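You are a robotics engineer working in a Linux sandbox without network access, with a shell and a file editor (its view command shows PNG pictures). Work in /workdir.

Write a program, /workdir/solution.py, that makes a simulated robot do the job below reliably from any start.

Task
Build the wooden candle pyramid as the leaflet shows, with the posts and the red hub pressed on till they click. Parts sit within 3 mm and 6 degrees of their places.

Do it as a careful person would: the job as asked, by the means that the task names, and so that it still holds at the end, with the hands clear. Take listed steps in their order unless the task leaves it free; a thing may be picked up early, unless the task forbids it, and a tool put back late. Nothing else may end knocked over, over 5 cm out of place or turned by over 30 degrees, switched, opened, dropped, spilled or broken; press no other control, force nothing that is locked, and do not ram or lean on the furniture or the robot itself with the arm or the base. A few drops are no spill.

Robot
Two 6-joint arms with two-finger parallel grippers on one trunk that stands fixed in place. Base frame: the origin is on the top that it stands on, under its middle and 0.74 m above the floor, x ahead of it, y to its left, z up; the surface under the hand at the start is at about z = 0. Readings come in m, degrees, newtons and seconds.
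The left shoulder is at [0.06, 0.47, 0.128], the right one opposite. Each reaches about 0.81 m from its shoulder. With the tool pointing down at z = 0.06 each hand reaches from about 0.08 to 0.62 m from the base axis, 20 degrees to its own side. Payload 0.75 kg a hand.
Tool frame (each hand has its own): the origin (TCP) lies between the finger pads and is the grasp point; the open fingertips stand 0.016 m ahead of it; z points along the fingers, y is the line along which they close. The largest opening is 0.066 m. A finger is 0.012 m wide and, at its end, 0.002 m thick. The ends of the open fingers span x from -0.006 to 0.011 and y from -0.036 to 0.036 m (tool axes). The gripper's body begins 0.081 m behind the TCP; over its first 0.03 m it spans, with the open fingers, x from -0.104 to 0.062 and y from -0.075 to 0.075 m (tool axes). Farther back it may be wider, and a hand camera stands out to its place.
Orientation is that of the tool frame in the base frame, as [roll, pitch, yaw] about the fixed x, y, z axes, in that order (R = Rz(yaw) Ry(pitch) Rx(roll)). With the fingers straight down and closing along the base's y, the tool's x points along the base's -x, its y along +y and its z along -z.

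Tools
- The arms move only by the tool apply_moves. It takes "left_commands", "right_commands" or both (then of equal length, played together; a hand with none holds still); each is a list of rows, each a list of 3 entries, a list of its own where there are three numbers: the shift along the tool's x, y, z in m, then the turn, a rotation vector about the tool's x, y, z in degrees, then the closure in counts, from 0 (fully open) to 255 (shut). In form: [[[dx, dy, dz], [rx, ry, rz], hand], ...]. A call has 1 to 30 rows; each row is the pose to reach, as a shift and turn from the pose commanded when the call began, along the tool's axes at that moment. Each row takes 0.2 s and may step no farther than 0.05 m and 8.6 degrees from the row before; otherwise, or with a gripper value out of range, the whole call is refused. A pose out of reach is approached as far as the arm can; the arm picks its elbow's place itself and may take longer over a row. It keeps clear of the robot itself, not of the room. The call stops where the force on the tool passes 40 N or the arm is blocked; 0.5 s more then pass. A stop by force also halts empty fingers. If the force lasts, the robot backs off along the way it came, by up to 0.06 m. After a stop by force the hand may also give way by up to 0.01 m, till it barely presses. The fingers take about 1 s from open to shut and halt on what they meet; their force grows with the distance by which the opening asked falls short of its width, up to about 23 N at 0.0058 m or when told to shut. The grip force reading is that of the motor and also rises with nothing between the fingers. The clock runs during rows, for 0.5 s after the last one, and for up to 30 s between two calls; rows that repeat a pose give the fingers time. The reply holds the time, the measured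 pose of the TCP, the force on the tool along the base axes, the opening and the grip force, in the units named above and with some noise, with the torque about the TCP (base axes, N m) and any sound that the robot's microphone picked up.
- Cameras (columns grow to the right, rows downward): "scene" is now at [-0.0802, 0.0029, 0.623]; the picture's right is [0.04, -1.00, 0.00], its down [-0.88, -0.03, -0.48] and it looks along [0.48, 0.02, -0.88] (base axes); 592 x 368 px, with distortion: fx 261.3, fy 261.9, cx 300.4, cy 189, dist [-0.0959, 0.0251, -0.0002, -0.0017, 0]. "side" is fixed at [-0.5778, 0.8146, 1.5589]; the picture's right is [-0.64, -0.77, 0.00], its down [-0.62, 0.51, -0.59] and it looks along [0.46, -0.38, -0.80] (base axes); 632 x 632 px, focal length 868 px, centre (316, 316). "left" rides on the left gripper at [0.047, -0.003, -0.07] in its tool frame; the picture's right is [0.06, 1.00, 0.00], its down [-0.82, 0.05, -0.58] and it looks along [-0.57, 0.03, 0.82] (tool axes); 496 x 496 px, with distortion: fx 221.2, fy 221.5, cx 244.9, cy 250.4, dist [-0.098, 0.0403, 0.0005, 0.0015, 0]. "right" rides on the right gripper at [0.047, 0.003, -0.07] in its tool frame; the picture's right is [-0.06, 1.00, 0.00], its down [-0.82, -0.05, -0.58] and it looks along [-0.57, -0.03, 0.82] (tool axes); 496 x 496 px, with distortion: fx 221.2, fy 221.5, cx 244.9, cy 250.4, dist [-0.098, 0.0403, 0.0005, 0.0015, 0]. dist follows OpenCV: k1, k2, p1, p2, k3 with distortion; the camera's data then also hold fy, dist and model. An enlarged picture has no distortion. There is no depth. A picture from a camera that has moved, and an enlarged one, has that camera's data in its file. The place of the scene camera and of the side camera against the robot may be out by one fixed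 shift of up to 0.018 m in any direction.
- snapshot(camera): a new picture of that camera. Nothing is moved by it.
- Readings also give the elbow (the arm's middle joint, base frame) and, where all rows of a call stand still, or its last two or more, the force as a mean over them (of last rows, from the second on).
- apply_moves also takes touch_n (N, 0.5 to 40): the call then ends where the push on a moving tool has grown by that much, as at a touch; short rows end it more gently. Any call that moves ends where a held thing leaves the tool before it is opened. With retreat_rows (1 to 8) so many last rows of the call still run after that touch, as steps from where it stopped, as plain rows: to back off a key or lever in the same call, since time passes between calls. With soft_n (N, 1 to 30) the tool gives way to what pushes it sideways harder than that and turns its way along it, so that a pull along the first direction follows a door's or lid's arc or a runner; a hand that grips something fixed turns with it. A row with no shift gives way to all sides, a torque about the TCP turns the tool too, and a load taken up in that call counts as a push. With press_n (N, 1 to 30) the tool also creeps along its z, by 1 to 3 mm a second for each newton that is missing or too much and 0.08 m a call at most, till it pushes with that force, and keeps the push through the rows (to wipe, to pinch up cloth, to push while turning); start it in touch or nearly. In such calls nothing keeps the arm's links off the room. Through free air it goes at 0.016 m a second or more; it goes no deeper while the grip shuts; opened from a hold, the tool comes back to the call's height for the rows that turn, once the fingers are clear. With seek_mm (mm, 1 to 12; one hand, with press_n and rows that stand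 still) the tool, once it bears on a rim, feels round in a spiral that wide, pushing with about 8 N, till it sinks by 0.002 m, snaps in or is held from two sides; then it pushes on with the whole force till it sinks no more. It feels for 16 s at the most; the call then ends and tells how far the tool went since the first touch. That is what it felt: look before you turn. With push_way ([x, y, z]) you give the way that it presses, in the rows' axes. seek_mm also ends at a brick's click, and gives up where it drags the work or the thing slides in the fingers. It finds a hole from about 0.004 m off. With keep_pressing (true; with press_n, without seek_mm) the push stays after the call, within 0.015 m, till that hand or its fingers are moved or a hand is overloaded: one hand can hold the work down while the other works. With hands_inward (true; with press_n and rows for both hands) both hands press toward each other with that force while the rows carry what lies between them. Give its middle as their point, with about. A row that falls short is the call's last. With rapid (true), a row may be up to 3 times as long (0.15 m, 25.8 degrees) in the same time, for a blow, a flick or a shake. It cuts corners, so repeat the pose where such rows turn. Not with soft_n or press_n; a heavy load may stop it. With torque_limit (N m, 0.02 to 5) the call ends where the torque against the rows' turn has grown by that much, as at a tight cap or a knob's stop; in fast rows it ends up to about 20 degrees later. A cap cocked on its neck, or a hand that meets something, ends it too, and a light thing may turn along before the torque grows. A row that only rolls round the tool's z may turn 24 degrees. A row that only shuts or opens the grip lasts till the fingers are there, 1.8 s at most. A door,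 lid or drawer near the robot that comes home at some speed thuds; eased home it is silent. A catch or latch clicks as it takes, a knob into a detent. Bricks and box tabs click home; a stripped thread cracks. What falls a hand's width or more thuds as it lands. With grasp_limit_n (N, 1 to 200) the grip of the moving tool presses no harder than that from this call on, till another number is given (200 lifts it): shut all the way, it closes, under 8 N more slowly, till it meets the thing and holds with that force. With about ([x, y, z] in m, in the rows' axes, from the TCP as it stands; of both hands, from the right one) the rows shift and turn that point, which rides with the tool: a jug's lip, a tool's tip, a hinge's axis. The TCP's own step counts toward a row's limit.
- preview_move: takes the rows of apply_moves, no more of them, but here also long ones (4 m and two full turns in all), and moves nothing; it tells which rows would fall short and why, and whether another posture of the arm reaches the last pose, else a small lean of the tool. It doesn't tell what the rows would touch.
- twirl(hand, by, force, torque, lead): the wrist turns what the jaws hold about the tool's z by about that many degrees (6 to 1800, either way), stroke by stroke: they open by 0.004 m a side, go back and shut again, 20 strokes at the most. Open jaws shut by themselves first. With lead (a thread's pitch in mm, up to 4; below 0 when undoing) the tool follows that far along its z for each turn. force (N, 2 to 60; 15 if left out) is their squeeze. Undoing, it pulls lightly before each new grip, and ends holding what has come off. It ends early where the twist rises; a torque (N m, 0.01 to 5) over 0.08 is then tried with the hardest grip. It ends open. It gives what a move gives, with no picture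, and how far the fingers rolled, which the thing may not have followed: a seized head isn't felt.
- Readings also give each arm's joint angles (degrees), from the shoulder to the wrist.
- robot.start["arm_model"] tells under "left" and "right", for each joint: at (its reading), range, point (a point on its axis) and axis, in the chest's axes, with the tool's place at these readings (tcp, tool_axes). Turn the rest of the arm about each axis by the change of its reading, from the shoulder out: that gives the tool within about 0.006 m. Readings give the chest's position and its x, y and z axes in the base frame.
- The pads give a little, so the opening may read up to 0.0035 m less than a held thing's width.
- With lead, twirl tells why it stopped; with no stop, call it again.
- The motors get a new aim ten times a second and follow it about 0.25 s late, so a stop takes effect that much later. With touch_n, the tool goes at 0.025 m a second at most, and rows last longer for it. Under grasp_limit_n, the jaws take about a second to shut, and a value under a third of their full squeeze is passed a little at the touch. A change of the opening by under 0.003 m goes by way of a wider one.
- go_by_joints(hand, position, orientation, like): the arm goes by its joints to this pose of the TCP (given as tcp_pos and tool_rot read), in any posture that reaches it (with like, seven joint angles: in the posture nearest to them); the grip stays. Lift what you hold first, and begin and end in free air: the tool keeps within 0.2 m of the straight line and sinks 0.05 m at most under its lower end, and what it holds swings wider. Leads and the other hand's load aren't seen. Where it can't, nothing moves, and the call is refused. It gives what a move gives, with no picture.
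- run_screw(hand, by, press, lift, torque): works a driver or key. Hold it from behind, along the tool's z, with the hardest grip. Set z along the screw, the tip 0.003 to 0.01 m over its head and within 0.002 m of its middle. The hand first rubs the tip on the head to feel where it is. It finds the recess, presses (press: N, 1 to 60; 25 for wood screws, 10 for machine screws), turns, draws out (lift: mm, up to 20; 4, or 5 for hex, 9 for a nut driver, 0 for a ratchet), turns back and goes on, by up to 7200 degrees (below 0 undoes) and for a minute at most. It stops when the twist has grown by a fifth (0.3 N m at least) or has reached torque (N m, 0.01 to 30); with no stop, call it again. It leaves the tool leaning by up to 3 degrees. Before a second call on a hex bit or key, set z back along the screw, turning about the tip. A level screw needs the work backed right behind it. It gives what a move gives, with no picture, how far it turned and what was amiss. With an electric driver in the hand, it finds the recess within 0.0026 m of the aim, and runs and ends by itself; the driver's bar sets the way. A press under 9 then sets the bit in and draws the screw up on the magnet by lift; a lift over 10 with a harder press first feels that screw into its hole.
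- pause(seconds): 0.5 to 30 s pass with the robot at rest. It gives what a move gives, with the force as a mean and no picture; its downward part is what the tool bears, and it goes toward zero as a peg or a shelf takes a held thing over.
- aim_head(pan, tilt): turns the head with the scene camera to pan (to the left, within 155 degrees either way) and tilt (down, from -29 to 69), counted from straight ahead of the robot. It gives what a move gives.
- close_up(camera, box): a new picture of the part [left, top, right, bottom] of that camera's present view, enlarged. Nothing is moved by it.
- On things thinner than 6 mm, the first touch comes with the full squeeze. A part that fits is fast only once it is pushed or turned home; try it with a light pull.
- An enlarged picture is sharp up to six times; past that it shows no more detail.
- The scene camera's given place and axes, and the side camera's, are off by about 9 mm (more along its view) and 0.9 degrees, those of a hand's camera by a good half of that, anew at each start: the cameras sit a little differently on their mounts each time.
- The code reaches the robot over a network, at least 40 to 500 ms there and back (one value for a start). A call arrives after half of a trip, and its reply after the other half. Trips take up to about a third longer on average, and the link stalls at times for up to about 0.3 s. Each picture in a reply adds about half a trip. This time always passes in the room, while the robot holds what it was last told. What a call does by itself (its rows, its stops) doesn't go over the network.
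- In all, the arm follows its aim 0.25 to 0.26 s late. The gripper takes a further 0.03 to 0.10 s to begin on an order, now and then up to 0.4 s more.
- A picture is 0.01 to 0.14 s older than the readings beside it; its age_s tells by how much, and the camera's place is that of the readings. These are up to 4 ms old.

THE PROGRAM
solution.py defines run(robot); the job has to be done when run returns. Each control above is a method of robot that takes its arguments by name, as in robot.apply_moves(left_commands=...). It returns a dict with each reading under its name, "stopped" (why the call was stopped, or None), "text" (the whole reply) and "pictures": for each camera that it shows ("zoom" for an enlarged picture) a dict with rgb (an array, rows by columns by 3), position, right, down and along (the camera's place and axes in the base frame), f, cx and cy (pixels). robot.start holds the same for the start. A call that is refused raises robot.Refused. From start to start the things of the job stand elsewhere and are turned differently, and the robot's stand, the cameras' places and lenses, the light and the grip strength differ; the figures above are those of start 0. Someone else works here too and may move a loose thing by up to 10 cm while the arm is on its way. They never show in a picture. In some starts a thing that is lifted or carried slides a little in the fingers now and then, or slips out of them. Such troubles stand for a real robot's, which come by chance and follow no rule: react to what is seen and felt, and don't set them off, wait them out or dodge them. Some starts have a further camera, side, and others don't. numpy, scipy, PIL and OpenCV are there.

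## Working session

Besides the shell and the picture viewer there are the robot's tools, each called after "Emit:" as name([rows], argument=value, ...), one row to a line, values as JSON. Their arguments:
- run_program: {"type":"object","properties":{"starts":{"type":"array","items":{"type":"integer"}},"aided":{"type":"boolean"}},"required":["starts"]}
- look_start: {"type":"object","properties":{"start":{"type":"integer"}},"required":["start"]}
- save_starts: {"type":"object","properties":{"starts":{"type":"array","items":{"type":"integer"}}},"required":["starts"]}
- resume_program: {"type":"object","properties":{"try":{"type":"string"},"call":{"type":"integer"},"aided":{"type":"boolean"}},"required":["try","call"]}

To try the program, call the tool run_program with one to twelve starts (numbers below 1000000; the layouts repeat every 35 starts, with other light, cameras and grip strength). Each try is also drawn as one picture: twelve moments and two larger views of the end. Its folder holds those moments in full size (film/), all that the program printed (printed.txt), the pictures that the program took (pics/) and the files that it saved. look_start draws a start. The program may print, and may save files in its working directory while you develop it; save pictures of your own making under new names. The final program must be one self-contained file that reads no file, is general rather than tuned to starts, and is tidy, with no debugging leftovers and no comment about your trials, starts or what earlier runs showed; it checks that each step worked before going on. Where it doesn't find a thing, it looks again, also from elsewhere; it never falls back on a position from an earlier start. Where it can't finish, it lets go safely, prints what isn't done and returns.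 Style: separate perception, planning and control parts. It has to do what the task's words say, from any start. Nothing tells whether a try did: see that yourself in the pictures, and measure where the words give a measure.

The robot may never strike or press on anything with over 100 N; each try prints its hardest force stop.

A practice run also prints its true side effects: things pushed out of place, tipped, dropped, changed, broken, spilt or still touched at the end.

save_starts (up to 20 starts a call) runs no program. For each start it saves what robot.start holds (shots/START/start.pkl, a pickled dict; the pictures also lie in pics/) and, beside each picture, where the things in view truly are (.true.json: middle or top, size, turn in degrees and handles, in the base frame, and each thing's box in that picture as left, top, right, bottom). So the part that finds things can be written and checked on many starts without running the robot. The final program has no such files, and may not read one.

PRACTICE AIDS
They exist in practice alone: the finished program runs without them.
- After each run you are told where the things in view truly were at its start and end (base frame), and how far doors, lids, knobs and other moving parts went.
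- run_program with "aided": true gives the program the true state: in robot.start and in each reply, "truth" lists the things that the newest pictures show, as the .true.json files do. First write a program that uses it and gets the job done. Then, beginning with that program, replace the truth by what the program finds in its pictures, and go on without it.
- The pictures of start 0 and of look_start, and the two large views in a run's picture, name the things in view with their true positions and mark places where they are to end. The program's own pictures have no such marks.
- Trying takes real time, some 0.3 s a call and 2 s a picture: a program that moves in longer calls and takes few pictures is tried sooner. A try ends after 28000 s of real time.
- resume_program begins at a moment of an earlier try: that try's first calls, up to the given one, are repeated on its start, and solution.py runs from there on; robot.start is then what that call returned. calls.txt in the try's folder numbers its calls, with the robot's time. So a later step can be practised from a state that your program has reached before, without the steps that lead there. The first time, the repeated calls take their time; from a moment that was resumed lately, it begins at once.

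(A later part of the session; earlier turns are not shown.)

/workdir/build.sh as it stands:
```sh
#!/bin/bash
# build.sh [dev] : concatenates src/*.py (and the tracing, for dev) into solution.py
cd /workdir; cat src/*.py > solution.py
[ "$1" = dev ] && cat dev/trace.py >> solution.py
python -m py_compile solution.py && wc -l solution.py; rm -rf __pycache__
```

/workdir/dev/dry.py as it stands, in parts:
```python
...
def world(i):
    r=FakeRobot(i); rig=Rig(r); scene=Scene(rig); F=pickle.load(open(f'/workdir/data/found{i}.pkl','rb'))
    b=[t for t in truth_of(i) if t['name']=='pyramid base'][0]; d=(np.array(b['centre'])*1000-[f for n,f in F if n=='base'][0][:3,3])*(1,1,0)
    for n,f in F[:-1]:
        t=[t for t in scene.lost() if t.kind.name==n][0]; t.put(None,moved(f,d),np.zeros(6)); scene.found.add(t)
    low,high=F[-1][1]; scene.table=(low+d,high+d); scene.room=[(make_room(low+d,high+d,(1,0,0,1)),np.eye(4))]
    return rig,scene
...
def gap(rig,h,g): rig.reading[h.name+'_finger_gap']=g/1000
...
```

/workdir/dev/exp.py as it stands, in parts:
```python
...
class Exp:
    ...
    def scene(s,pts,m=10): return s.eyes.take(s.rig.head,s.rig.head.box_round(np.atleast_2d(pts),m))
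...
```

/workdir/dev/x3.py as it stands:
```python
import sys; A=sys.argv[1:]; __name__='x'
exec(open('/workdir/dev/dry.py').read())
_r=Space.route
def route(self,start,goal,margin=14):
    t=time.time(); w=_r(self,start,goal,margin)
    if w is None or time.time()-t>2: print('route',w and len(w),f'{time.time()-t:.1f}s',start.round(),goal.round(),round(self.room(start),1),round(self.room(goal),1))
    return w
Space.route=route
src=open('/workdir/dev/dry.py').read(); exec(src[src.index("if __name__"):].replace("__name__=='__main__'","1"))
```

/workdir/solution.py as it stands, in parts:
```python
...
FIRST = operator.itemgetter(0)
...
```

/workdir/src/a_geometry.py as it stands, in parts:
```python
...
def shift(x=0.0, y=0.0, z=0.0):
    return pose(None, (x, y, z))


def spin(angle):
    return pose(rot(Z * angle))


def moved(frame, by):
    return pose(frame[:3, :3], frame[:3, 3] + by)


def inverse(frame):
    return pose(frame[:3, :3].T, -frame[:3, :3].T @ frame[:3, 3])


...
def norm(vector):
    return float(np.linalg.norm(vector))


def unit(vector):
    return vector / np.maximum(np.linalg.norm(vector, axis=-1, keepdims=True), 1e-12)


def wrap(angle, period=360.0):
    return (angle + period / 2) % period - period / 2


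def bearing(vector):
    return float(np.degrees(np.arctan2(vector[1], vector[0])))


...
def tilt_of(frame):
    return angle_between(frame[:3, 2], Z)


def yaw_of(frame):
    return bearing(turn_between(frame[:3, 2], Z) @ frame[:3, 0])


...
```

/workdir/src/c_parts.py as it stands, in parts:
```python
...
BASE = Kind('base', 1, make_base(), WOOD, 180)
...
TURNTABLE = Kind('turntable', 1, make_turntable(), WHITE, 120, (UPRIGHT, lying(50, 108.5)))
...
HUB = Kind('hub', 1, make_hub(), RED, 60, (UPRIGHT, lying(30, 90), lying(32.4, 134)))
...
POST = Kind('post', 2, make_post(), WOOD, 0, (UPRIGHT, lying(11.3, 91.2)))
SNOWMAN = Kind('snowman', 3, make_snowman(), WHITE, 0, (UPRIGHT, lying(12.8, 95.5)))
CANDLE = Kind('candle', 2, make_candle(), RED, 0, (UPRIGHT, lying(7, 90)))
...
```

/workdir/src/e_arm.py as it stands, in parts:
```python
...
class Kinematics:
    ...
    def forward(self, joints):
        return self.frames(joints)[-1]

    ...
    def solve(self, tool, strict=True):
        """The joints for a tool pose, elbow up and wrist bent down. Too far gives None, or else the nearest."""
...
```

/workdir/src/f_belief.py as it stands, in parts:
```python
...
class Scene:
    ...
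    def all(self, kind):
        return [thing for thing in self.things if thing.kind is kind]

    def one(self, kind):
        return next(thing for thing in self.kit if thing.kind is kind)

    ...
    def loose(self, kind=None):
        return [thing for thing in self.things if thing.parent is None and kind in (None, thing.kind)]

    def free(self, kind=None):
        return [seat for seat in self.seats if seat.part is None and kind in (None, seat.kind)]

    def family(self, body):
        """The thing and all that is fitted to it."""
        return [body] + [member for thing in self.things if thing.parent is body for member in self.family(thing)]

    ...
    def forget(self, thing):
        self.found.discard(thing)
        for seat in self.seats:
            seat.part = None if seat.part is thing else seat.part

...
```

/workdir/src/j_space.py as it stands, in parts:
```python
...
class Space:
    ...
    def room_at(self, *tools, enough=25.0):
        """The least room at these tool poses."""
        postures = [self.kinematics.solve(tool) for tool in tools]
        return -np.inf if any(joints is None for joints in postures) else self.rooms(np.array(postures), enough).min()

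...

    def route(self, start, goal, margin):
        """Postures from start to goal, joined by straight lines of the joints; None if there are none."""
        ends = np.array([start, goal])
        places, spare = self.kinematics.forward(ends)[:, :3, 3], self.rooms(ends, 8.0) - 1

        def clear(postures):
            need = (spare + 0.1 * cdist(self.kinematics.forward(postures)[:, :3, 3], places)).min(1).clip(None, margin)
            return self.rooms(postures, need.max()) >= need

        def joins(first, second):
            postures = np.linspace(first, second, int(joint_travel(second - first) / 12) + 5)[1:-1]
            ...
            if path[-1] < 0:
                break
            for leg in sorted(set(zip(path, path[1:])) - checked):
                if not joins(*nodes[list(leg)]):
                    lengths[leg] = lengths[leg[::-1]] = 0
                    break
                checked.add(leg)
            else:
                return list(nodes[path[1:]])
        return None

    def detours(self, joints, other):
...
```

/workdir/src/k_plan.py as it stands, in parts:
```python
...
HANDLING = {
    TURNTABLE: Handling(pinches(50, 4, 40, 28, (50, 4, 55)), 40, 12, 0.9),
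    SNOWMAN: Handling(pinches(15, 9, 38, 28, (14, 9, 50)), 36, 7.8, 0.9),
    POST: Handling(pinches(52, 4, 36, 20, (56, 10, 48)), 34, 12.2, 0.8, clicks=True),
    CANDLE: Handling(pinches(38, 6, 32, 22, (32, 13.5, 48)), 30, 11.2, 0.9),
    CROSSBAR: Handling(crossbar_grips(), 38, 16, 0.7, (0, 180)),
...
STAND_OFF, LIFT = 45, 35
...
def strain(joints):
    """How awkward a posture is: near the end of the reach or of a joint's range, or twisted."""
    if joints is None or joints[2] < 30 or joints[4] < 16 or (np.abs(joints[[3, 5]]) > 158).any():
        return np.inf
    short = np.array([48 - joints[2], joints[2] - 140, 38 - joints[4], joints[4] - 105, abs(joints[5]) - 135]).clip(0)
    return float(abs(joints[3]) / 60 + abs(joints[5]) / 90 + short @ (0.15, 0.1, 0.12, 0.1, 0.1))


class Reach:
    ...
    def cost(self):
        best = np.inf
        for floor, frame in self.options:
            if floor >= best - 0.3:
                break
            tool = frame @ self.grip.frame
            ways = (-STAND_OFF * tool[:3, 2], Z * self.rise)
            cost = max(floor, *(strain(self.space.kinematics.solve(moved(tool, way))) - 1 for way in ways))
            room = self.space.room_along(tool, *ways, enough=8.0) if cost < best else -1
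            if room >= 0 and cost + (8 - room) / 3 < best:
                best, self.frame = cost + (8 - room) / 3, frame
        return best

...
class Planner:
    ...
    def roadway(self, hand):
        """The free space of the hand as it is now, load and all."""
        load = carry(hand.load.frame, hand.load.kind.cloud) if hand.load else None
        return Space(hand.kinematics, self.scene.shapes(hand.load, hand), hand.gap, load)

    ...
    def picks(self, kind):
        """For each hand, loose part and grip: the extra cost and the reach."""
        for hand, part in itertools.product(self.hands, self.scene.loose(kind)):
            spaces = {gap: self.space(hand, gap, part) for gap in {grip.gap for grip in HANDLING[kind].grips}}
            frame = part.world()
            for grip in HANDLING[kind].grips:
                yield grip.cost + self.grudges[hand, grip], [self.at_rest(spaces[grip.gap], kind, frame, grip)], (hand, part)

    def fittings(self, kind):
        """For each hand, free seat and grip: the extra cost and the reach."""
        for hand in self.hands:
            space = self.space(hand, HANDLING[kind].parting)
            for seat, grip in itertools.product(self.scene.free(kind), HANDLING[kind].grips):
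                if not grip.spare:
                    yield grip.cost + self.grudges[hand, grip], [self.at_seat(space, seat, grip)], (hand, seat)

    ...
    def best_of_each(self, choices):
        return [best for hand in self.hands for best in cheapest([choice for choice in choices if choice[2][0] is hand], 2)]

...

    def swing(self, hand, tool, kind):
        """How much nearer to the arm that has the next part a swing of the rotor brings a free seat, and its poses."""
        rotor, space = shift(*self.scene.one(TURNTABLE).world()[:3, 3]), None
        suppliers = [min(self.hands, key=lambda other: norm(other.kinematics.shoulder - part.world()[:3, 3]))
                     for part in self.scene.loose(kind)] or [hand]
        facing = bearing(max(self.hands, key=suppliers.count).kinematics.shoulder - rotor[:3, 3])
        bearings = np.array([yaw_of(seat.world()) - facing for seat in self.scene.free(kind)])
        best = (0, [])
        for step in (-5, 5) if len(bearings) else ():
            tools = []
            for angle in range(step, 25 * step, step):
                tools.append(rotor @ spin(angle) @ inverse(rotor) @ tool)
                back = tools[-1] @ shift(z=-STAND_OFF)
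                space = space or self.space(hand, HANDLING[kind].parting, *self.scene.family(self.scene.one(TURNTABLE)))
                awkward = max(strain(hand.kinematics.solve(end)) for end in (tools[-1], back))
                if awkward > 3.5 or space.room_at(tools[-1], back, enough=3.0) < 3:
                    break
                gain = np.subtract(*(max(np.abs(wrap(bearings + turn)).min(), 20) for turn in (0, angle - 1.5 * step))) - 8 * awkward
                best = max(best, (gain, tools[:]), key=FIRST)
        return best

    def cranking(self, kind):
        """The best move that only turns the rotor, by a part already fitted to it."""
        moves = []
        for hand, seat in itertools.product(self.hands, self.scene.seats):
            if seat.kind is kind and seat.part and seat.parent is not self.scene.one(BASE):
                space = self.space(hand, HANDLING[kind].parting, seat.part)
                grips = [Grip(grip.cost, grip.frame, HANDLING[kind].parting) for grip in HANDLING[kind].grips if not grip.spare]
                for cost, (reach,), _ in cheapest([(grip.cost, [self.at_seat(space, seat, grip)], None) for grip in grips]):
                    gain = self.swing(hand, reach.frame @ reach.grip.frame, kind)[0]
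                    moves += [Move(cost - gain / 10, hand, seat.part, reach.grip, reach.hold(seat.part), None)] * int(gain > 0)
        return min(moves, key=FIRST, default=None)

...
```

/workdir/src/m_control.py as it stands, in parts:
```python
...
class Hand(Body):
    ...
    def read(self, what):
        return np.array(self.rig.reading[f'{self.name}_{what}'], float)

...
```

```bash
cd /workdir; export OMP_NUM_THREADS=1; python - <<'E'
def sub(path, old, new, count=1):
    s=open(path).read(); assert s.count(old)>=1, (path, old); open(path,'w').write(s.replace(old,new,count))
p='src/j_space.py'
sub(p,'''    def route(self, start, goal, margin):
        """Postures from start to goal, joined by straight lines of the joints; None if there are none."""
''','''    def route(self, start, goal, margin, grace=0):
        """Postures from start to goal, joined by straight lines of the joints; None if there are none.

        The margin is less near an end that has less room, and begins to grow at the distance `grace` from it."""
''')
sub(p,'''            need = (spare + 0.1 * cdist(self.kinematics.forward(postures)[:, :3, 3], places)).min(1).clip(None, margin)
''','''            away = (cdist(self.kinematics.forward(postures)[:, :3, 3], places) - grace).clip(0)
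            need = (spare + 0.1 * away).min(1).clip(None, margin)
''')
sub(p,'''                return list(nodes[path[1:]])
        return None
''','''                return list(nodes[path[1:]])
        return self.route(start, goal, margin, grace + 50) if grace < 100 else None
''')
E
sed -i 's/def route(self,start,goal,margin=14):/def route(self,start,goal,margin=14,g=0):/; s/_r(self,start,goal,margin)/_r(self,start,goal,margin,g)/' dev/x3.py
cat >> dev/x3.py <<'E'
if scene.free():
    print([(t.world()[:3,3],yaw_of(t.world()),tilt_of(t.world())) for t in scene.loose(kind)], scene.one(BASE).world()[:3,3],[yaw_of(s.world()) for s in scene.free()])
    print([(c,a[0].name) for c,_,a in P.best_of_each(list(P.picks(kind)))],[(c,a[0].name) for c,_,a in P.best_of_each(list(P.fittings(kind)))])
E
timeout 550 python dev/x3.py 1 3 4 5 6 7 8 9 13 > /tmp/d1.txt 2>&1 & timeout 550 python dev/x3.py 10 11 12 14 15 16 17 18 19 > /tmp/d2.txt 2>&1; wait; cat /tmp/d1.txt /tmp/d2.txt
```

```text
route 3 2.1s [ 72.   2. 121. -36.  46.  81.] [ 19. -12. 129.   5.  54. -29.] 15.9 7.5
1 turR1 snoR6 snoR6 snoR21> snoR4 posR2 posR2 canR1 canR3 croR4 hubR1 vanL14> vanR5 vanL15> vanR5 vanL15> vanR5 vanR16> vanR6~115 vanL16> vanR6 vanL16> vanR6 | 38s routes 9s
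route 2 2.0s [-32.  34.  72.  -3.  74.  26.] [-87.  50.  44.  -1.  86. -27.] 22.9 21.1
3 turR1 snoR5 snoR6 snoR10 posR0 posR1 canR1 canR1 croR5 hubR1 vanL6~-5 vanL15> vanR5~-70 vanL7 vanL15> vanR5~65 vanR1@~40 vanL15> vanL5~40 vanR2@~40 vanL15> vanL5 | 34s routes 11s
route 2 3.3s [ 81.  41.  60.  11.  84. -29.] [ 15.  -2. 127.  13.  45.  40.] 25.0 25.0
4 turR3 snoR5 snoR5 snoR7 posR1 posR1 canR1 canR2 croL20> croR4 hubR0 vanL5~-35 vanL7~-70 vanL7~-65 vanL16> vanL5~-70 vanL16> vanL5~-65 vanR19> vanR6 | 28s routes 12s
5 turR1 snoL5 snoR5 snoR10 posR1 posR8> posL0 canL0 canL1 croL4 hubR6 vanL5~50 vanL6~70 vanL6~65 vanR15> vanL4~70 vanL16> vanL5~70 vanL16> vanL5 | 24s routes 6s
route 3 3.5s [-25.  28.  85.  20.  72. -96.] [-76.  42.  60.   8.  60. -19.] 24.6 6.8
6 turR1 snoR4 snoR5 snoR10 posL0 posR1 canR0 canL2 croL5 hubL0 vanL6~-35 vanL6~-70 vanL6~-65 vanL7~-75 vanL16> vanL5~-70 vanL16> vanL5 | 19s routes 9s
route 3 4.0s [ -9.  32.  86. -39.  82. -28.] [-79.  30.  90.  -7. 102.  15.] 15.0 25.0
7 turR1 snoR4 snoL5 snoL5 posR1 posR8> posL0 canL0 canR3 croL3 hubR1 vanR5~-25 vanL6~-60 vanL16> vanL5~-95 vanL17> vanR5~-35 vanL17> vanL5~-100 vanL19> vanL6 | 36s routes 13s
8 turR2 snoL4 snoL5 snoR6 posR0 posR8 canL0 canR2 croR3 hubR2 vanL6~35 vanL6~70 vanL6~65 vanL15> vanL5~70 vanL17> vanL5~70 vanL20> vanL5 | 25s routes 7s
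route 3 3.0s [-34.  43.  58. -15.  70.  49.] [-73.  -5. 131. -17.  46.  58.] 25.0 25.0
route 3 4.1s [-25.  29.  84. -20.  72. -64.] [-91.   7. 118.  23.  60.  76.] 18.2 25.0
9 turR1 snoR4 snoR6 snoR7 posR0 posR8 canR1 canR3 croL4 hubR2 vanL5~35 vanL6~70 vanL15> vanL5~70 vanL16> vanL5~65 vanL17> vanL5~65 vanL17> vanL6 | 37s routes 16s
13 turR1 snoR5 snoR6 snoR6 posR1 posR2 canL0 canR3 croL12 hubR0 vanL14> vanR4~20 vanL7 vanL15> vanR5~-50 vanL18> vanR5 **vane NONE** | 20s routes 5s
[(array([423.45, 192.58,  21.1 ]), 178.46423881401594, 3.753994656175252), (array([420.39,  92.49,  21.02]), 178.5791447362603, 3.471668002114344)] [383. -80.   0.] [0.6387317596330874, 120.63873175963282]
[(np.float64(3.516806810886562), 'left'), (np.float64(3.6945196695191362), 'left')] []
route None 1.2s [ 84.  46.  50. -30.  86.  95.] [ 55. -15. 134.  23.  54. -78.] 15.9 8.8
route None 2.5s [ 84.  46.  50. -30.  86.  95.] [ 55. -15. 134.  23.  54. -78.] 15.9 8.8
route None 3.6s [ 84.  46.  50. -30.  86.  95.] [ 55. -15. 134.  23.  54. -78.] 15.9 8.8
10 turR2 snoL4 snoR7 snoR9 **NOROUTE** posR2 posR4 canR1 canR10> canL1 croL4 hubR1 vanL5~-60 vanL6~-70 vanL6~-70 vanL6~-65 vanL6~-70 vanL22 | 23s routes 12s
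11 turR2 snoL3 snoR5 snoL6 posR1 posR5 canR2 canR5 croR3 hubR0 vanL6~-20 vanL7~-70 vanL14> vanR5 vanL15> vanL5~-65 vanL18> vanL5~-90 vanL21> vanL6 | 32s routes 10s
12 turR1 snoR4 snoR9 snoR9 posR1 posR1 canL0 canR2 croL4 hubR0 vanL5~-50 vanL6~-70 vanL6~-65 vanL6~-70 vanL7~-70 vanL15> vanL5 | 18s routes 7s
route 3 2.1s [ 73.  48.  51. -40.  73.  83.] [ 31. -13. 130.  -0.  53.   1.] 18.5 7.5
route 3 3.1s [-21.  21.  94.   2.  64.  60.] [-75.  46.  50.   1.  85. -16.] 13.4 25.0
route 3 3.6s [ -27.   31.   78.   -2.   74. -109.] [-75.  46.  50.   1.  85. -16.] 17.0 25.0
14 turR1 snoR5 snoR6 snoR11 posR1 posR8> posL0 canL0 canL2 croL4 hubR2 vanL5~-55 vanL5~-65 vanL16> vanL5~-75 vanL15> vanL5~-60 vanL15> vanL5~-70 vanL17> vanL5 | 30s routes 13s
15 turR2 snoL4 snoR5 snoR14> snoL4 posR1 posR3 canL0 canR1 croL5 hubR2 vanL5~70 vanL5~70 vanL6~70 vanL6~65 vanL15> vanL5~70 vanL17> vanL5 | 19s routes 5s
16 turR1 snoR5 snoR6 snoR11 posL0 posR1 canR0 canR1 croL7 hubR2 vanL5~-40 vanL6~-65 vanL6~-70 vanL8~-65 vanL15> vanR5 vanL15> vanL5 | 19s routes 6s
route 3 2.7s [ 85.  47.  55. -20.  49. -84.] [ 42. -14. 148.  48.  43. 137.] 16.4 25.0
17 turR1 snoR5 snoR6 snoR8 posR1 posR1 canR0 canR3 croL9 hubR1 vanL5~75 vanL5~70 vanL6~65 vanR17> vanL5~70 vanR22> vanL5~65 vanL16> vanL5 | 28s routes 13s
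18 turR2 snoR4 snoL4 snoR6 posR0 posR1 canR1 canR1 croL10 hubR0 vanL5~-20 vanL6~-65 vanL15> vanL5~-65 vanL15> vanL5~-70 vanL16> vanL5~-70 vanL18> vanL5 | 31s routes 8s
route 3 3.7s [-29.  29.  83. -20.  61.  81.] [-77.  47.  50.  -3.  63.  14.] 25.0 25.0
19 turR1 snoR5 snoR5 snoR16> snoL4 posR1 posR5 canR0 canR3 croR9 hubR1 vanL6~-15 vanL7~-70 vanL7~-70 vanL15> vanL5~-65 vanL16> vanL5~-70 vanL17> vanL5 | 33s routes 9s
```

```bash
cd /workdir; export OMP_NUM_THREADS=1; cat > dev/x5.py <<'E'
__name__='x'
exec(open('/workdir/dev/dry.py').read())
rig,scene=world(10); P=Planner(scene); h=rig.hands['right']; rig.hands['left'].arm.joints=rig.hands['left'].parking; gap(rig,h,36)
for t in scene.things:
    if t.kind in (POST,TURNTABLE,HUB,CANDLE,SNOWMAN): print(t.kind.name,t.world()[:3,3])
print(scene.table)
for t in scene.all(TURNTABLE)+scene.all(SNOWMAN): scene.forget(t)
sp=P.roadway(h); q=np.array([55,-15,134,23,54,-78.]); T=h.kinematics.forward(q); print(T[:3,3],T[:3,2])
for w in (Z,-T[:3,2],unit(-T[:3,2]*(1,1,0))):
    print([round(sp.room_at(moved(T,w*d)),1) for d in range(0,150,10)],h.kinematics.solve(moved(T,w*100)))
E
python dev/x5.py
```

```text
turntable [ 313.71 -195.64    0.  ]
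hub [ 303.92 -319.07   -0.  ]
post [ 157.98 -198.79    0.  ]
post [ 193.36 -360.16    0.  ]
snowman [ 189.65 -264.77    0.  ]
snowman [  87.14 -316.63    0.  ]
snowman [445.53 -65.82  -0.  ]
candle [ 273.08 -406.45   -0.  ]
candle [ 385.73 -302.16   -0.  ]
(array([ -86.48, -602.28,   -0.  ]), array([740.65, 664.39,   0.  ]))
[ 164.76 -210.28  100.68] [-0.17  0.31 -0.94]
[np.float64(7.5), np.float64(3.0), np.float64(-1.1), np.float64(-4.8), np.float64(-8.1), np.float64(-11.0), np.float64(-13.6), np.float64(-15.8), np.float64(-17.7), np.float64(-19.3), np.float64(-20.6), np.float64(-21.6), np.float64(-22.3), np.float64(-22.7), np.float64(-22.9)] [ 55.   -21.57 119.45  19.22  73.74 -69.57]
[np.float64(7.5), np.float64(2.3), np.float64(-2.4), np.float64(-6.6), np.float64(-10.3), np.float64(-13.5), np.float64(-16.3), np.float64(-18.6), np.float64(-20.4), np.float64(-21.9), np.float64(-22.9), np.float64(-23.6), np.float64(-24.0), np.float64(-23.9), np.float64(-23.6)] [ 47.07 -23.97 122.59  20.17  75.7  -77.48]
[np.float64(7.5), np.float64(4.8), np.float64(2.7), np.float64(1.4), np.float64(0.8), np.float64(0.9), np.float64(1.8), np.float64(3.4), np.float64(5.6), np.float64(8.5), np.float64(1.4), np.float64(-4.1), np.float64(-1.6), np.float64(1.7), np.float64(3.7)] [  30.63  -19.84  138.23   23.19   63.06 -100.76]
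```

```bash
cd /workdir; export OMP_NUM_THREADS=1; python - <<'E'
def sub(path, old, new, count=1):
    s=open(path).read(); assert s.count(old)>=1, (path, old); open(path,'w').write(s.replace(old,new,count))
p='src/k_plan.py'
sub(p,'''            if room >= 0 and cost + (8 - room) / 3 < best:
                best, self.frame = cost + (8 - room) / 3, frame
''','''            cost += (8 - room) / 3 if room >= 0 else np.inf
            if cost < best and -np.inf < self.space.room_at(moved(tool, ways[0] + Z * 50), enough=0.0) < 0:
                cost += 4
            if cost < best:
                best, self.frame = cost, frame
''')
s=open(p).read()
a=s.index('    def swing'); b=s.index('    def cranking')
s=s[:a]+'''    def supplier(self, kind):
        """The hand that is to fit the next parts to the rotor: the one nearest to them, if it reaches."""
        seat = self.scene.free(kind)[0]
        axis = seat.parent.world()[:3, 3]

        def cost(hand):
            facing = shift(*axis) @ spin(bearing(hand.kinematics.shoulder - axis) - yaw_of(seat.frame)) @ seat.frame
            tool = moved(facing, Z * 40) @ HANDLING[kind].grips[2].frame
            away = sum(norm(hand.kinematics.shoulder - part.world()[:3, 3]) for part in self.scene.loose(kind))
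            return strain(hand.kinematics.solve(tool)) > 3, away

        return min(self.hands, key=cost)

    def swing(self, hand, tool, kind):
        """How much nearer a swing of the rotor can bring a free seat to its supplier, and the poses of that swing."""
        best = (0, [])
        if not self.scene.free(kind):
            return best
        rotor = self.scene.one(TURNTABLE)
        axis, space = shift(*rotor.world()[:3, 3]), self.space(hand, HANDLING[kind].parting, *self.scene.family(rotor))
        facing = bearing(self.supplier(kind).kinematics.shoulder - axis[:3, 3])
        bearings = np.array([bearing(seat.world()[:3, 3] - axis[:3, 3]) - facing for seat in self.scene.free(kind)])
        for step in (-5, 5):
            tools = []
            for angle in range(step, 25 * step, step):
                tools.append(axis @ spin(angle) @ inverse(axis) @ tool)
                ends = (tools[-1], tools[-1] @ shift(z=-STAND_OFF))
                awkward = max(strain(hand.kinematics.solve(end)) for end in ends)
                if awkward > 3.5 or space.room_at(*ends) < 3:
                    break
                before, after = (max(np.abs(wrap(bearings + turn)).min(), 20) for turn in (0, angle - 1.5 * step))
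                best = max(best, (before - after - 8 * awkward, tools[:]), key=FIRST)
        return best

'''+s[b:]
open(p,'w').write(s)
E
timeout 550 python dev/x3.py 13 3 > /tmp/d1.txt 2>&1 & timeout 550 python dev/x3.py 10 1 > /tmp/d2.txt 2>&1; wait; cat /tmp/d1.txt /tmp/d2.txt; ./build.sh dev
```

```text
13 turR1 snoR5 snoR6 snoR6 posR1 posR2 canL0 canR3 croL12 hubR0 vanL14> vanR4~20 vanL7 vanL15> vanR5~-50 vanL18> vanR5 **vane NONE** | 21s routes 5s
3 turR1 snoR5 snoR6 snoR10 posR0 posR1 canR1 canR1 croR5 hubR1 vanL6~-5 vanL15> vanR5~-70 vanL7 vanL15> vanR5~65 vanR1@~40 vanL15> vanL5~40 vanR2@~40 vanL15> vanL5 | 23s routes 7s
route None 0.6s [ 84.  46.  50. -30.  86.  95.] [ 86. -13. 133. -23.  56.  83.] 15.9 9.1
route None 1.3s [ 84.  46.  50. -30.  86.  95.] [ 86. -13. 133. -23.  56.  83.] 15.9 9.1
route None 1.9s [ 84.  46.  50. -30.  86.  95.] [ 86. -13. 133. -23.  56.  83.] 15.9 9.1
10 turR2 snoL4 snoR7 snoR10 **NOROUTE** posR2 posR4 canR1 canR10> canL1 croL4 hubR1 vanL5~-60 vanL6~-70 vanL6~-70 vanL6~-65 vanL6~-70 vanL22 | 18s routes 8s
1 turR1 snoR6 snoR6 snoR21> snoR4 posR2 posR2 canR1 canR3 croR4 hubR1 vanL14> vanR5 vanL15> vanR5 vanL15> vanR5 vanR16> vanR6~115 vanL16> vanR6 vanL16> vanR6 | 29s routes 6s
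2284 solution.py
```

Emit:
run_program(starts=[0,12,5,8], aided=true)

```text
start 0: the program ran to its end; ended at 553 s after 298 calls; force stops 0; side effects: none; picture: runs/023_start0/film.png
truly, at the start (base frame, m): pyramid base middle [0.394, -0.011, 0.016], turned -68.0 degrees; turntable middle [0.498, -0.279, 0.076], turned -177.0 degrees; wooden snowman middle [0.282, -0.396, 0.025], turned 106.0 degrees; wooden snowman middle [0.134, 0.05, 0.025], turned 170.0 degrees; wooden snowman middle [0.241, -0.255, 0.025], turned -145.0 degrees; small red candle middle [0.472, -0.178, 0.028], turned -52.0 degrees; small red candle middle [0.179, 0.044, 0.028], turned -81.0 degrees; red crossbar middle [0.255, 0.41, 0.006], turned -165.0 degrees; wooden vane middle [0.266, 0.544, 0.006], turned -34.0 degrees; wooden vane middle [0.145, 0.254, 0.006], turned 170.0 degrees; wooden vane middle [0.369, 0.343, 0.02], turned -180.0 degrees; wooden vane middle [0.266, 0.196, 0.006], turned 114.0 degrees; wooden vane middle [0.503, 0.31, 0.006], turned -126.0 degrees; wooden vane middle [0.494, 0.209, 0.006], turned 152.0 degrees; turned post middle [0.231, -0.109, 0.061], turned -92.0 degrees; turned post middle [0.508, -0.381, 0.061], turned -85.0 degrees
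truly, at the end (base frame, m): pyramid base middle [0.394, -0.012, 0.016], turned -68.0 degrees; turntable middle [0.393, -0.011, 0.095], turned -148.0 degrees; wooden snowman middle [0.427, -0.01, 0.052], turned -55.0 degrees; wooden snowman middle [0.378, -0.041, 0.052], turned 96.0 degrees; wooden snowman middle [0.376, 0.018, 0.052], turned -129.0 degrees; small red candle middle [0.47, 0.019, 0.046], turned -25.0 degrees; small red candle middle [0.318, -0.043, 0.046], turned -88.0 degrees; red crossbar middle [0.28, 0.386, 0.006], turned 174.0 degrees; wooden vane middle [0.266, 0.544, 0.006], turned -34.0 degrees; wooden vane middle [0.145, 0.254, 0.006], turned 170.0 degrees; wooden vane middle [0.369, 0.343, 0.02], turned -180.0 degrees; wooden vane middle [0.266, 0.196, 0.006], turned 114.0 degrees; wooden vane middle [0.503, 0.31, 0.006], turned -126.0 degrees; wooden vane middle [0.494, 0.209, 0.006], turned 152.0 degrees; turned post middle [0.365, 0.057, 0.077], turned -69.0 degrees; turned post middle [0.422, -0.08, 0.077], turned -47.0 degrees
Setback: the seat for the snowman has moved.
Setback: the seat for the snowman has moved.
Setback: the left arm was stopped: stopped in row 10 (left hand): the held thing left the tool; the commanded pose is now the measured one.
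Setback: no crossbar can be brought to its place.
Setback: no crossbar can be brought to its place.
Setback: no crossbar can be brought to its place.
Setback: no crossbar can be brought to its place.
Setback: no crossbar can be brought to its place.
Setback: no crossbar can be brought to its place.
Setback: no crossbar can be brought to its place.
Setback: no crossbar can be brought to its place.
Setback: no crossbar can be brought to its place.
Setback: no crossbar can be brought to its place.
Setback: no crossbar can be brought to its place.
Setback: no crossbar can be brought to its place.
Setback: no crossbar can be brought to its place.
Setback: no crossbar can be brought to its place.
Setback: no crossbar can be brought to its place.
Setback: no crossbar can be brought to its place.
Setback: no crossbar can be brought to its place.
Setback: no crossbar can be brought to its place.
Setback: no crossbar can be brought to its place.
Setback: no crossbar can be brought to its place.
Setback: no crossbar can be brought to its place.
Setback: no crossbar can be brought to its place.
Setback: no crossbar can be brought to its place.
Setback: no crossbar can be brought to its place.
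Setback: no crossbar can be brought to its place.
Setback: no crossbar can be brought to its place.
Setback: no crossbar can be brought to its place.
Setback: no crossbar can be brought to its place.
Not done: 1 x crossbar, 1 x hub, 6 x vane

start 12: the program ran to its end; ended at 794 s after 379 calls; force stops 2, the hardest at 52 N; side effects: none; picture: runs/023_start12/film.png
truly, at the start (base frame, m): pyramid base middle [0.214, -0.001, 0.016], turned 80.0 degrees; turntable middle [0.408, -0.141, 0.076], turned 92.0 degrees; wooden snowman middle [0.465, 0.01, 0.025], turned 59.0 degrees; wooden snowman middle [0.139, -0.357, 0.025], turned -72.0 degrees; wooden snowman middle [0.211, -0.463, 0.025], turned 40.0 degrees; small red candle middle [0.161, -0.15, 0.028], turned 21.0 degrees; small red candle middle [0.405, 0.086, 0.028], turned 115.0 degrees; red crossbar middle [0.182, 0.27, 0.006], turned 123.0 degrees; wooden vane middle [0.225, 0.484, 0.006], turned 20.0 degrees; wooden vane middle [0.489, 0.145, 0.006], turned 122.0 degrees; wooden vane middle [0.356, 0.339, 0.02], turned 176.0 degrees; wooden vane middle [0.494, 0.405, 0.006], turned 54.0 degrees; wooden vane middle [0.349, 0.239, 0.02], turned 176.0 degrees; wooden vane middle [0.346, 0.189, 0.02], turned 176.0 degrees; turned post middle [0.264, -0.175, 0.061], turned -100.0 degrees; turned post middle [0.339, -0.323, 0.061], turned -93.0 degrees
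truly, at the end (base frame, m): pyramid base middle [0.214, -0.001, 0.016], turned 80.0 degrees; turntable middle [0.214, -0.001, 0.095], turned 125.0 degrees; wooden snowman middle [0.217, -0.034, 0.052], turned 121.0 degrees; wooden snowman middle [0.242, 0.019, 0.052], turned -82.0 degrees; wooden snowman middle [0.183, 0.013, 0.052], turned 152.0 degrees; small red candle middle [0.161, -0.15, 0.028], turned 21.0 degrees; small red candle middle [0.405, 0.086, 0.028], turned 115.0 degrees; red crossbar middle [0.182, 0.27, 0.006], turned 123.0 degrees; wooden vane middle [0.225, 0.484, 0.006], turned 20.0 degrees; wooden vane middle [0.489, 0.145, 0.006], turned 122.0 degrees; wooden vane middle [0.356, 0.339, 0.02], turned 176.0 degrees; wooden vane middle [0.494, 0.405, 0.006], turned 54.0 degrees; wooden vane middle [0.349, 0.239, 0.02], turned 176.0 degrees; wooden vane middle [0.346, 0.189, 0.02], turned 176.0 degrees; turned post middle [0.283, -0.242, 0.01], turned -168.0 degrees; turned post middle [0.202, -0.073, 0.077], turned -52.0 degrees
Setback: the fingers missed the snowman.
Setback: the snowman is not where it was.
Setback: the snowman is not where it was.
Setback: the snowman is not where it was.
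Setback: the snowman is not where it was.
Setback: the snowman is not where it was.
Setback: the snowman is not where it was.
Setback: the snowman is not where it was.
Setback: the snowman is not where it was.
Setback: the snowman is not where it was.
Setback: the snowman is not where it was.
Setback: the right arm was stopped: stopped in row 26 (right hand): the force on the tool passed its limit at 44 N (the readings are from after the stop); the commanded pose is now the measured one.
Setback: the fingers missed the snowman.
Setback: the snowman is not where it was.
Setback: the snowman is not where it was.
Setback: the snowman is not where it was.
Setback: the snowman is not where it was.
Setback: the snowman is not where it was.
Setback: the right arm was stopped: stopped in row 30 (right hand): the force on the tool passed its limit at 52 N (the readings are from after the stop); the commanded pose is now the measured one.
Setback: no post can be brought to its place.
Setback: no post can be brought to its place.
Setback: no post can be brought to its place.
Setback: no post can be brought to its place.
Setback: no post can be brought to its place.
Setback: no post can be brought to its place.
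Setback: no post can be brought to its place.
Setback: no post can be brought to its place.
Setback: no post can be brought to its place.
Setback: no post can be brought to its place.
Setback: no post can be brought to its place.
Setback: no post can be brought to its place.
Not done: 1 x post, 2 x candle, 1 x crossbar, 1 x hub, 6 x vane

start 5: the program ran to its end; ended at 1127 s after 615 calls; force stops 0; side effects: none; picture: runs/023_start5/film.png
truly, at the start (base frame, m): pyramid base middle [0.34, 0.023, 0.016], turned -90.0 degrees; turntable middle [0.392, -0.172, 0.076], turned 84.0 degrees; wooden snowman middle [0.172, -0.112, 0.025], turned 2.0 degrees; wooden snowman middle [0.253, -0.277, 0.025], turned 160.0 degrees; wooden snowman middle [0.211, -0.425, 0.025], turned -96.0 degrees; small red candle middle [0.183, -0.042, 0.028], turned -98.0 degrees; small red candle middle [0.225, -0.143, 0.028], turned -108.0 degrees; red crossbar middle [0.276, 0.27, 0.006], turned -94.0 degrees; wooden vane middle [0.205, 0.455, 0.006], turned -142.0 degrees; wooden vane middle [0.148, 0.305, 0.006], turned -159.0 degrees; wooden vane middle [0.503, 0.492, 0.006], turned 71.0 degrees; wooden vane middle [0.11, 0.117, 0.006], turned 159.0 degrees; wooden vane middle [0.483, 0.283, 0.006], turned 47.0 degrees; wooden vane middle [0.364, 0.215, 0.02], turned -174.0 degrees; turned post middle [0.315, -0.257, 0.061], turned -66.0 degrees; turned post middle [0.415, -0.409, 0.061], turned -64.0 degrees
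truly, at the end (base frame, m): pyramid base middle [0.34, 0.023, 0.016], turned -90.0 degrees; turntable middle [0.34, 0.023, 0.095], turned 25.0 degrees; wooden snowman middle [0.36, 0.05, 0.052], turned -56.0 degrees; wooden snowman middle [0.354, -0.008, 0.052], turned 75.0 degrees; wooden snowman middle [0.306, 0.026, 0.052], turned 107.0 degrees; small red candle middle [0.423, 0.023, 0.046], turned -131.0 degrees; small red candle middle [0.258, 0.023, 0.046], turned -96.0 degrees; red crossbar middle [0.34, 0.022, 0.127], turned -90.0 degrees; wooden vane middle [0.401, -0.003, 0.174], turned -23.0 degrees; wooden vane middle [0.393, 0.062, 0.174], turned 37.0 degrees; wooden vane middle [0.279, 0.049, 0.175], turned 157.0 degrees; wooden vane middle [0.287, -0.017, 0.175], turned -143.0 degrees; wooden vane middle [0.332, 0.089, 0.174], turned 97.0 degrees; wooden vane middle [0.348, -0.043, 0.175], turned -83.0 degrees; turned post middle [0.34, 0.097, 0.077], turned -22.0 degrees; turned post middle [0.34, -0.051, 0.077], turned -19.0 degrees
Setback: the snowman is not in the hand as it should be.
Setback: the seat for the snowman has moved.
Setback: the seat for the snowman has moved.
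Setback: the seat for the snowman has moved.
Setback: the seat for the snowman has moved.
Setback: the seat for the snowman has moved.
Setback: the seat for the snowman has moved.
Setback: the seat for the snowman has moved.
Setback: the seat for the snowman has moved.
The pyramid is built.

start 8: the program ran to its end; ended at 1183 s after 692 calls; force stops 1, the hardest at 41 N; side effects: none; picture: runs/023_start8/film.png
truly, at the start (base frame, m): pyramid base middle [0.34, 0.023, 0.016], turned -90.0 degrees; turntable middle [0.288, -0.478, 0.076], turned 134.0 degrees; wooden snowman middle [0.513, 0.108, 0.025], turned 139.0 degrees; wooden snowman middle [0.232, -0.275, 0.025], turned 164.0 degrees; wooden snowman middle [0.265, -0.149, 0.025], turned -12.0 degrees; small red candle middle [0.415, -0.176, 0.028], turned 99.0 degrees; small red candle middle [0.484, 0.019, 0.028], turned 2.0 degrees; red crossbar middle [0.07, 0.129, 0.006], turned 87.0 degrees; wooden vane middle [0.369, 0.443, 0.02], turned -180.0 degrees; wooden vane middle [0.369, 0.393, 0.02], turned -180.0 degrees; wooden vane middle [0.207, 0.535, 0.006], turned 98.0 degrees; wooden vane middle [0.474, 0.324, 0.006], turned 49.0 degrees; wooden vane middle [0.486, 0.198, 0.006], turned -88.0 degrees; wooden vane middle [0.258, 0.235, 0.006], turned -72.0 degrees; turned post middle [0.367, -0.195, 0.061], turned -116.0 degrees; turned post middle [0.478, -0.355, 0.061], turned -89.0 degrees
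truly, at the end (base frame, m): pyramid base middle [0.34, 0.023, 0.016], turned -90.0 degrees; turntable middle [0.34, 0.023, 0.095], turned 134.0 degrees; wooden snowman middle [0.365, 0.047, 0.052], turned -36.0 degrees; wooden snowman middle [0.307, 0.032, 0.052], turned -48.0 degrees; wooden snowman middle [0.349, -0.01, 0.052], turned -175.0 degrees; small red candle middle [0.423, 0.023, 0.046], turned 161.0 degrees; small red candle middle [0.259, 0.023, 0.046], turned -15.0 degrees; red crossbar middle [0.34, 0.023, 0.127], turned 90.0 degrees; wooden vane middle [0.386, -0.025, 0.174], turned -46.0 degrees; wooden vane middle [0.405, 0.039, 0.174], turned 14.0 degrees; wooden vane middle [0.191, 0.532, 0.011], turned 103.0 degrees; wooden vane middle [0.474, 0.324, 0.006], turned 49.0 degrees; wooden vane middle [0.321, -0.041, 0.175], turned -106.0 degrees; wooden vane middle [0.359, 0.087, 0.174], turned 74.0 degrees; turned post middle [0.34, 0.097, 0.077], turned -39.0 degrees; turned post middle [0.34, -0.051, 0.077], turned -70.0 degrees
Setback: the right arm was stopped: stopped in row 5 (right hand): the force on the tool passed its limit at 41 N (the readings are from after the stop); the commanded pose is now the measured one.
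Setback: the seat for the snowman has moved.
Setback: the seat for the snowman has moved.
Setback: the seat for the snowman has moved.
Setback: the seat for the snowman has moved.
Setback: the snowman did not go home.
Setback: the post would not go in.
Setback: the fingers missed the vane.
Setback: the fingers missed the vane.
Setback: the fingers missed the vane.
Setback: no vane can be brought to its place.
Setback: no vane can be brought to its place.
Setback: no vane can be brought to its place.
Setback: no vane can be brought to its place.
Setback: no vane can be brought to its place.
Setback: no vane can be brought to its place.
Setback: no vane can be brought to its place.
Setback: no vane can be brought to its place.
Setback: no vane can be brought to its place.
Setback: no vane can be brought to its place.
Setback: no vane can be brought to its place.
Setback: no vane can be brought to its place.
Setback: no vane can be brought to its place.
Setback: no vane can be brought to its place.
Setback: no vane can be brought to its place.
Setback: no vane can be brought to its place.
Setback: no vane can be brought to its place.
Setback: no vane can be brought to its place.
Setback: no vane can be brought to its place.
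Setback: no vane can be brought to its place.
Setback: no vane can be brought to its place.
Not done: 2 x vane
```

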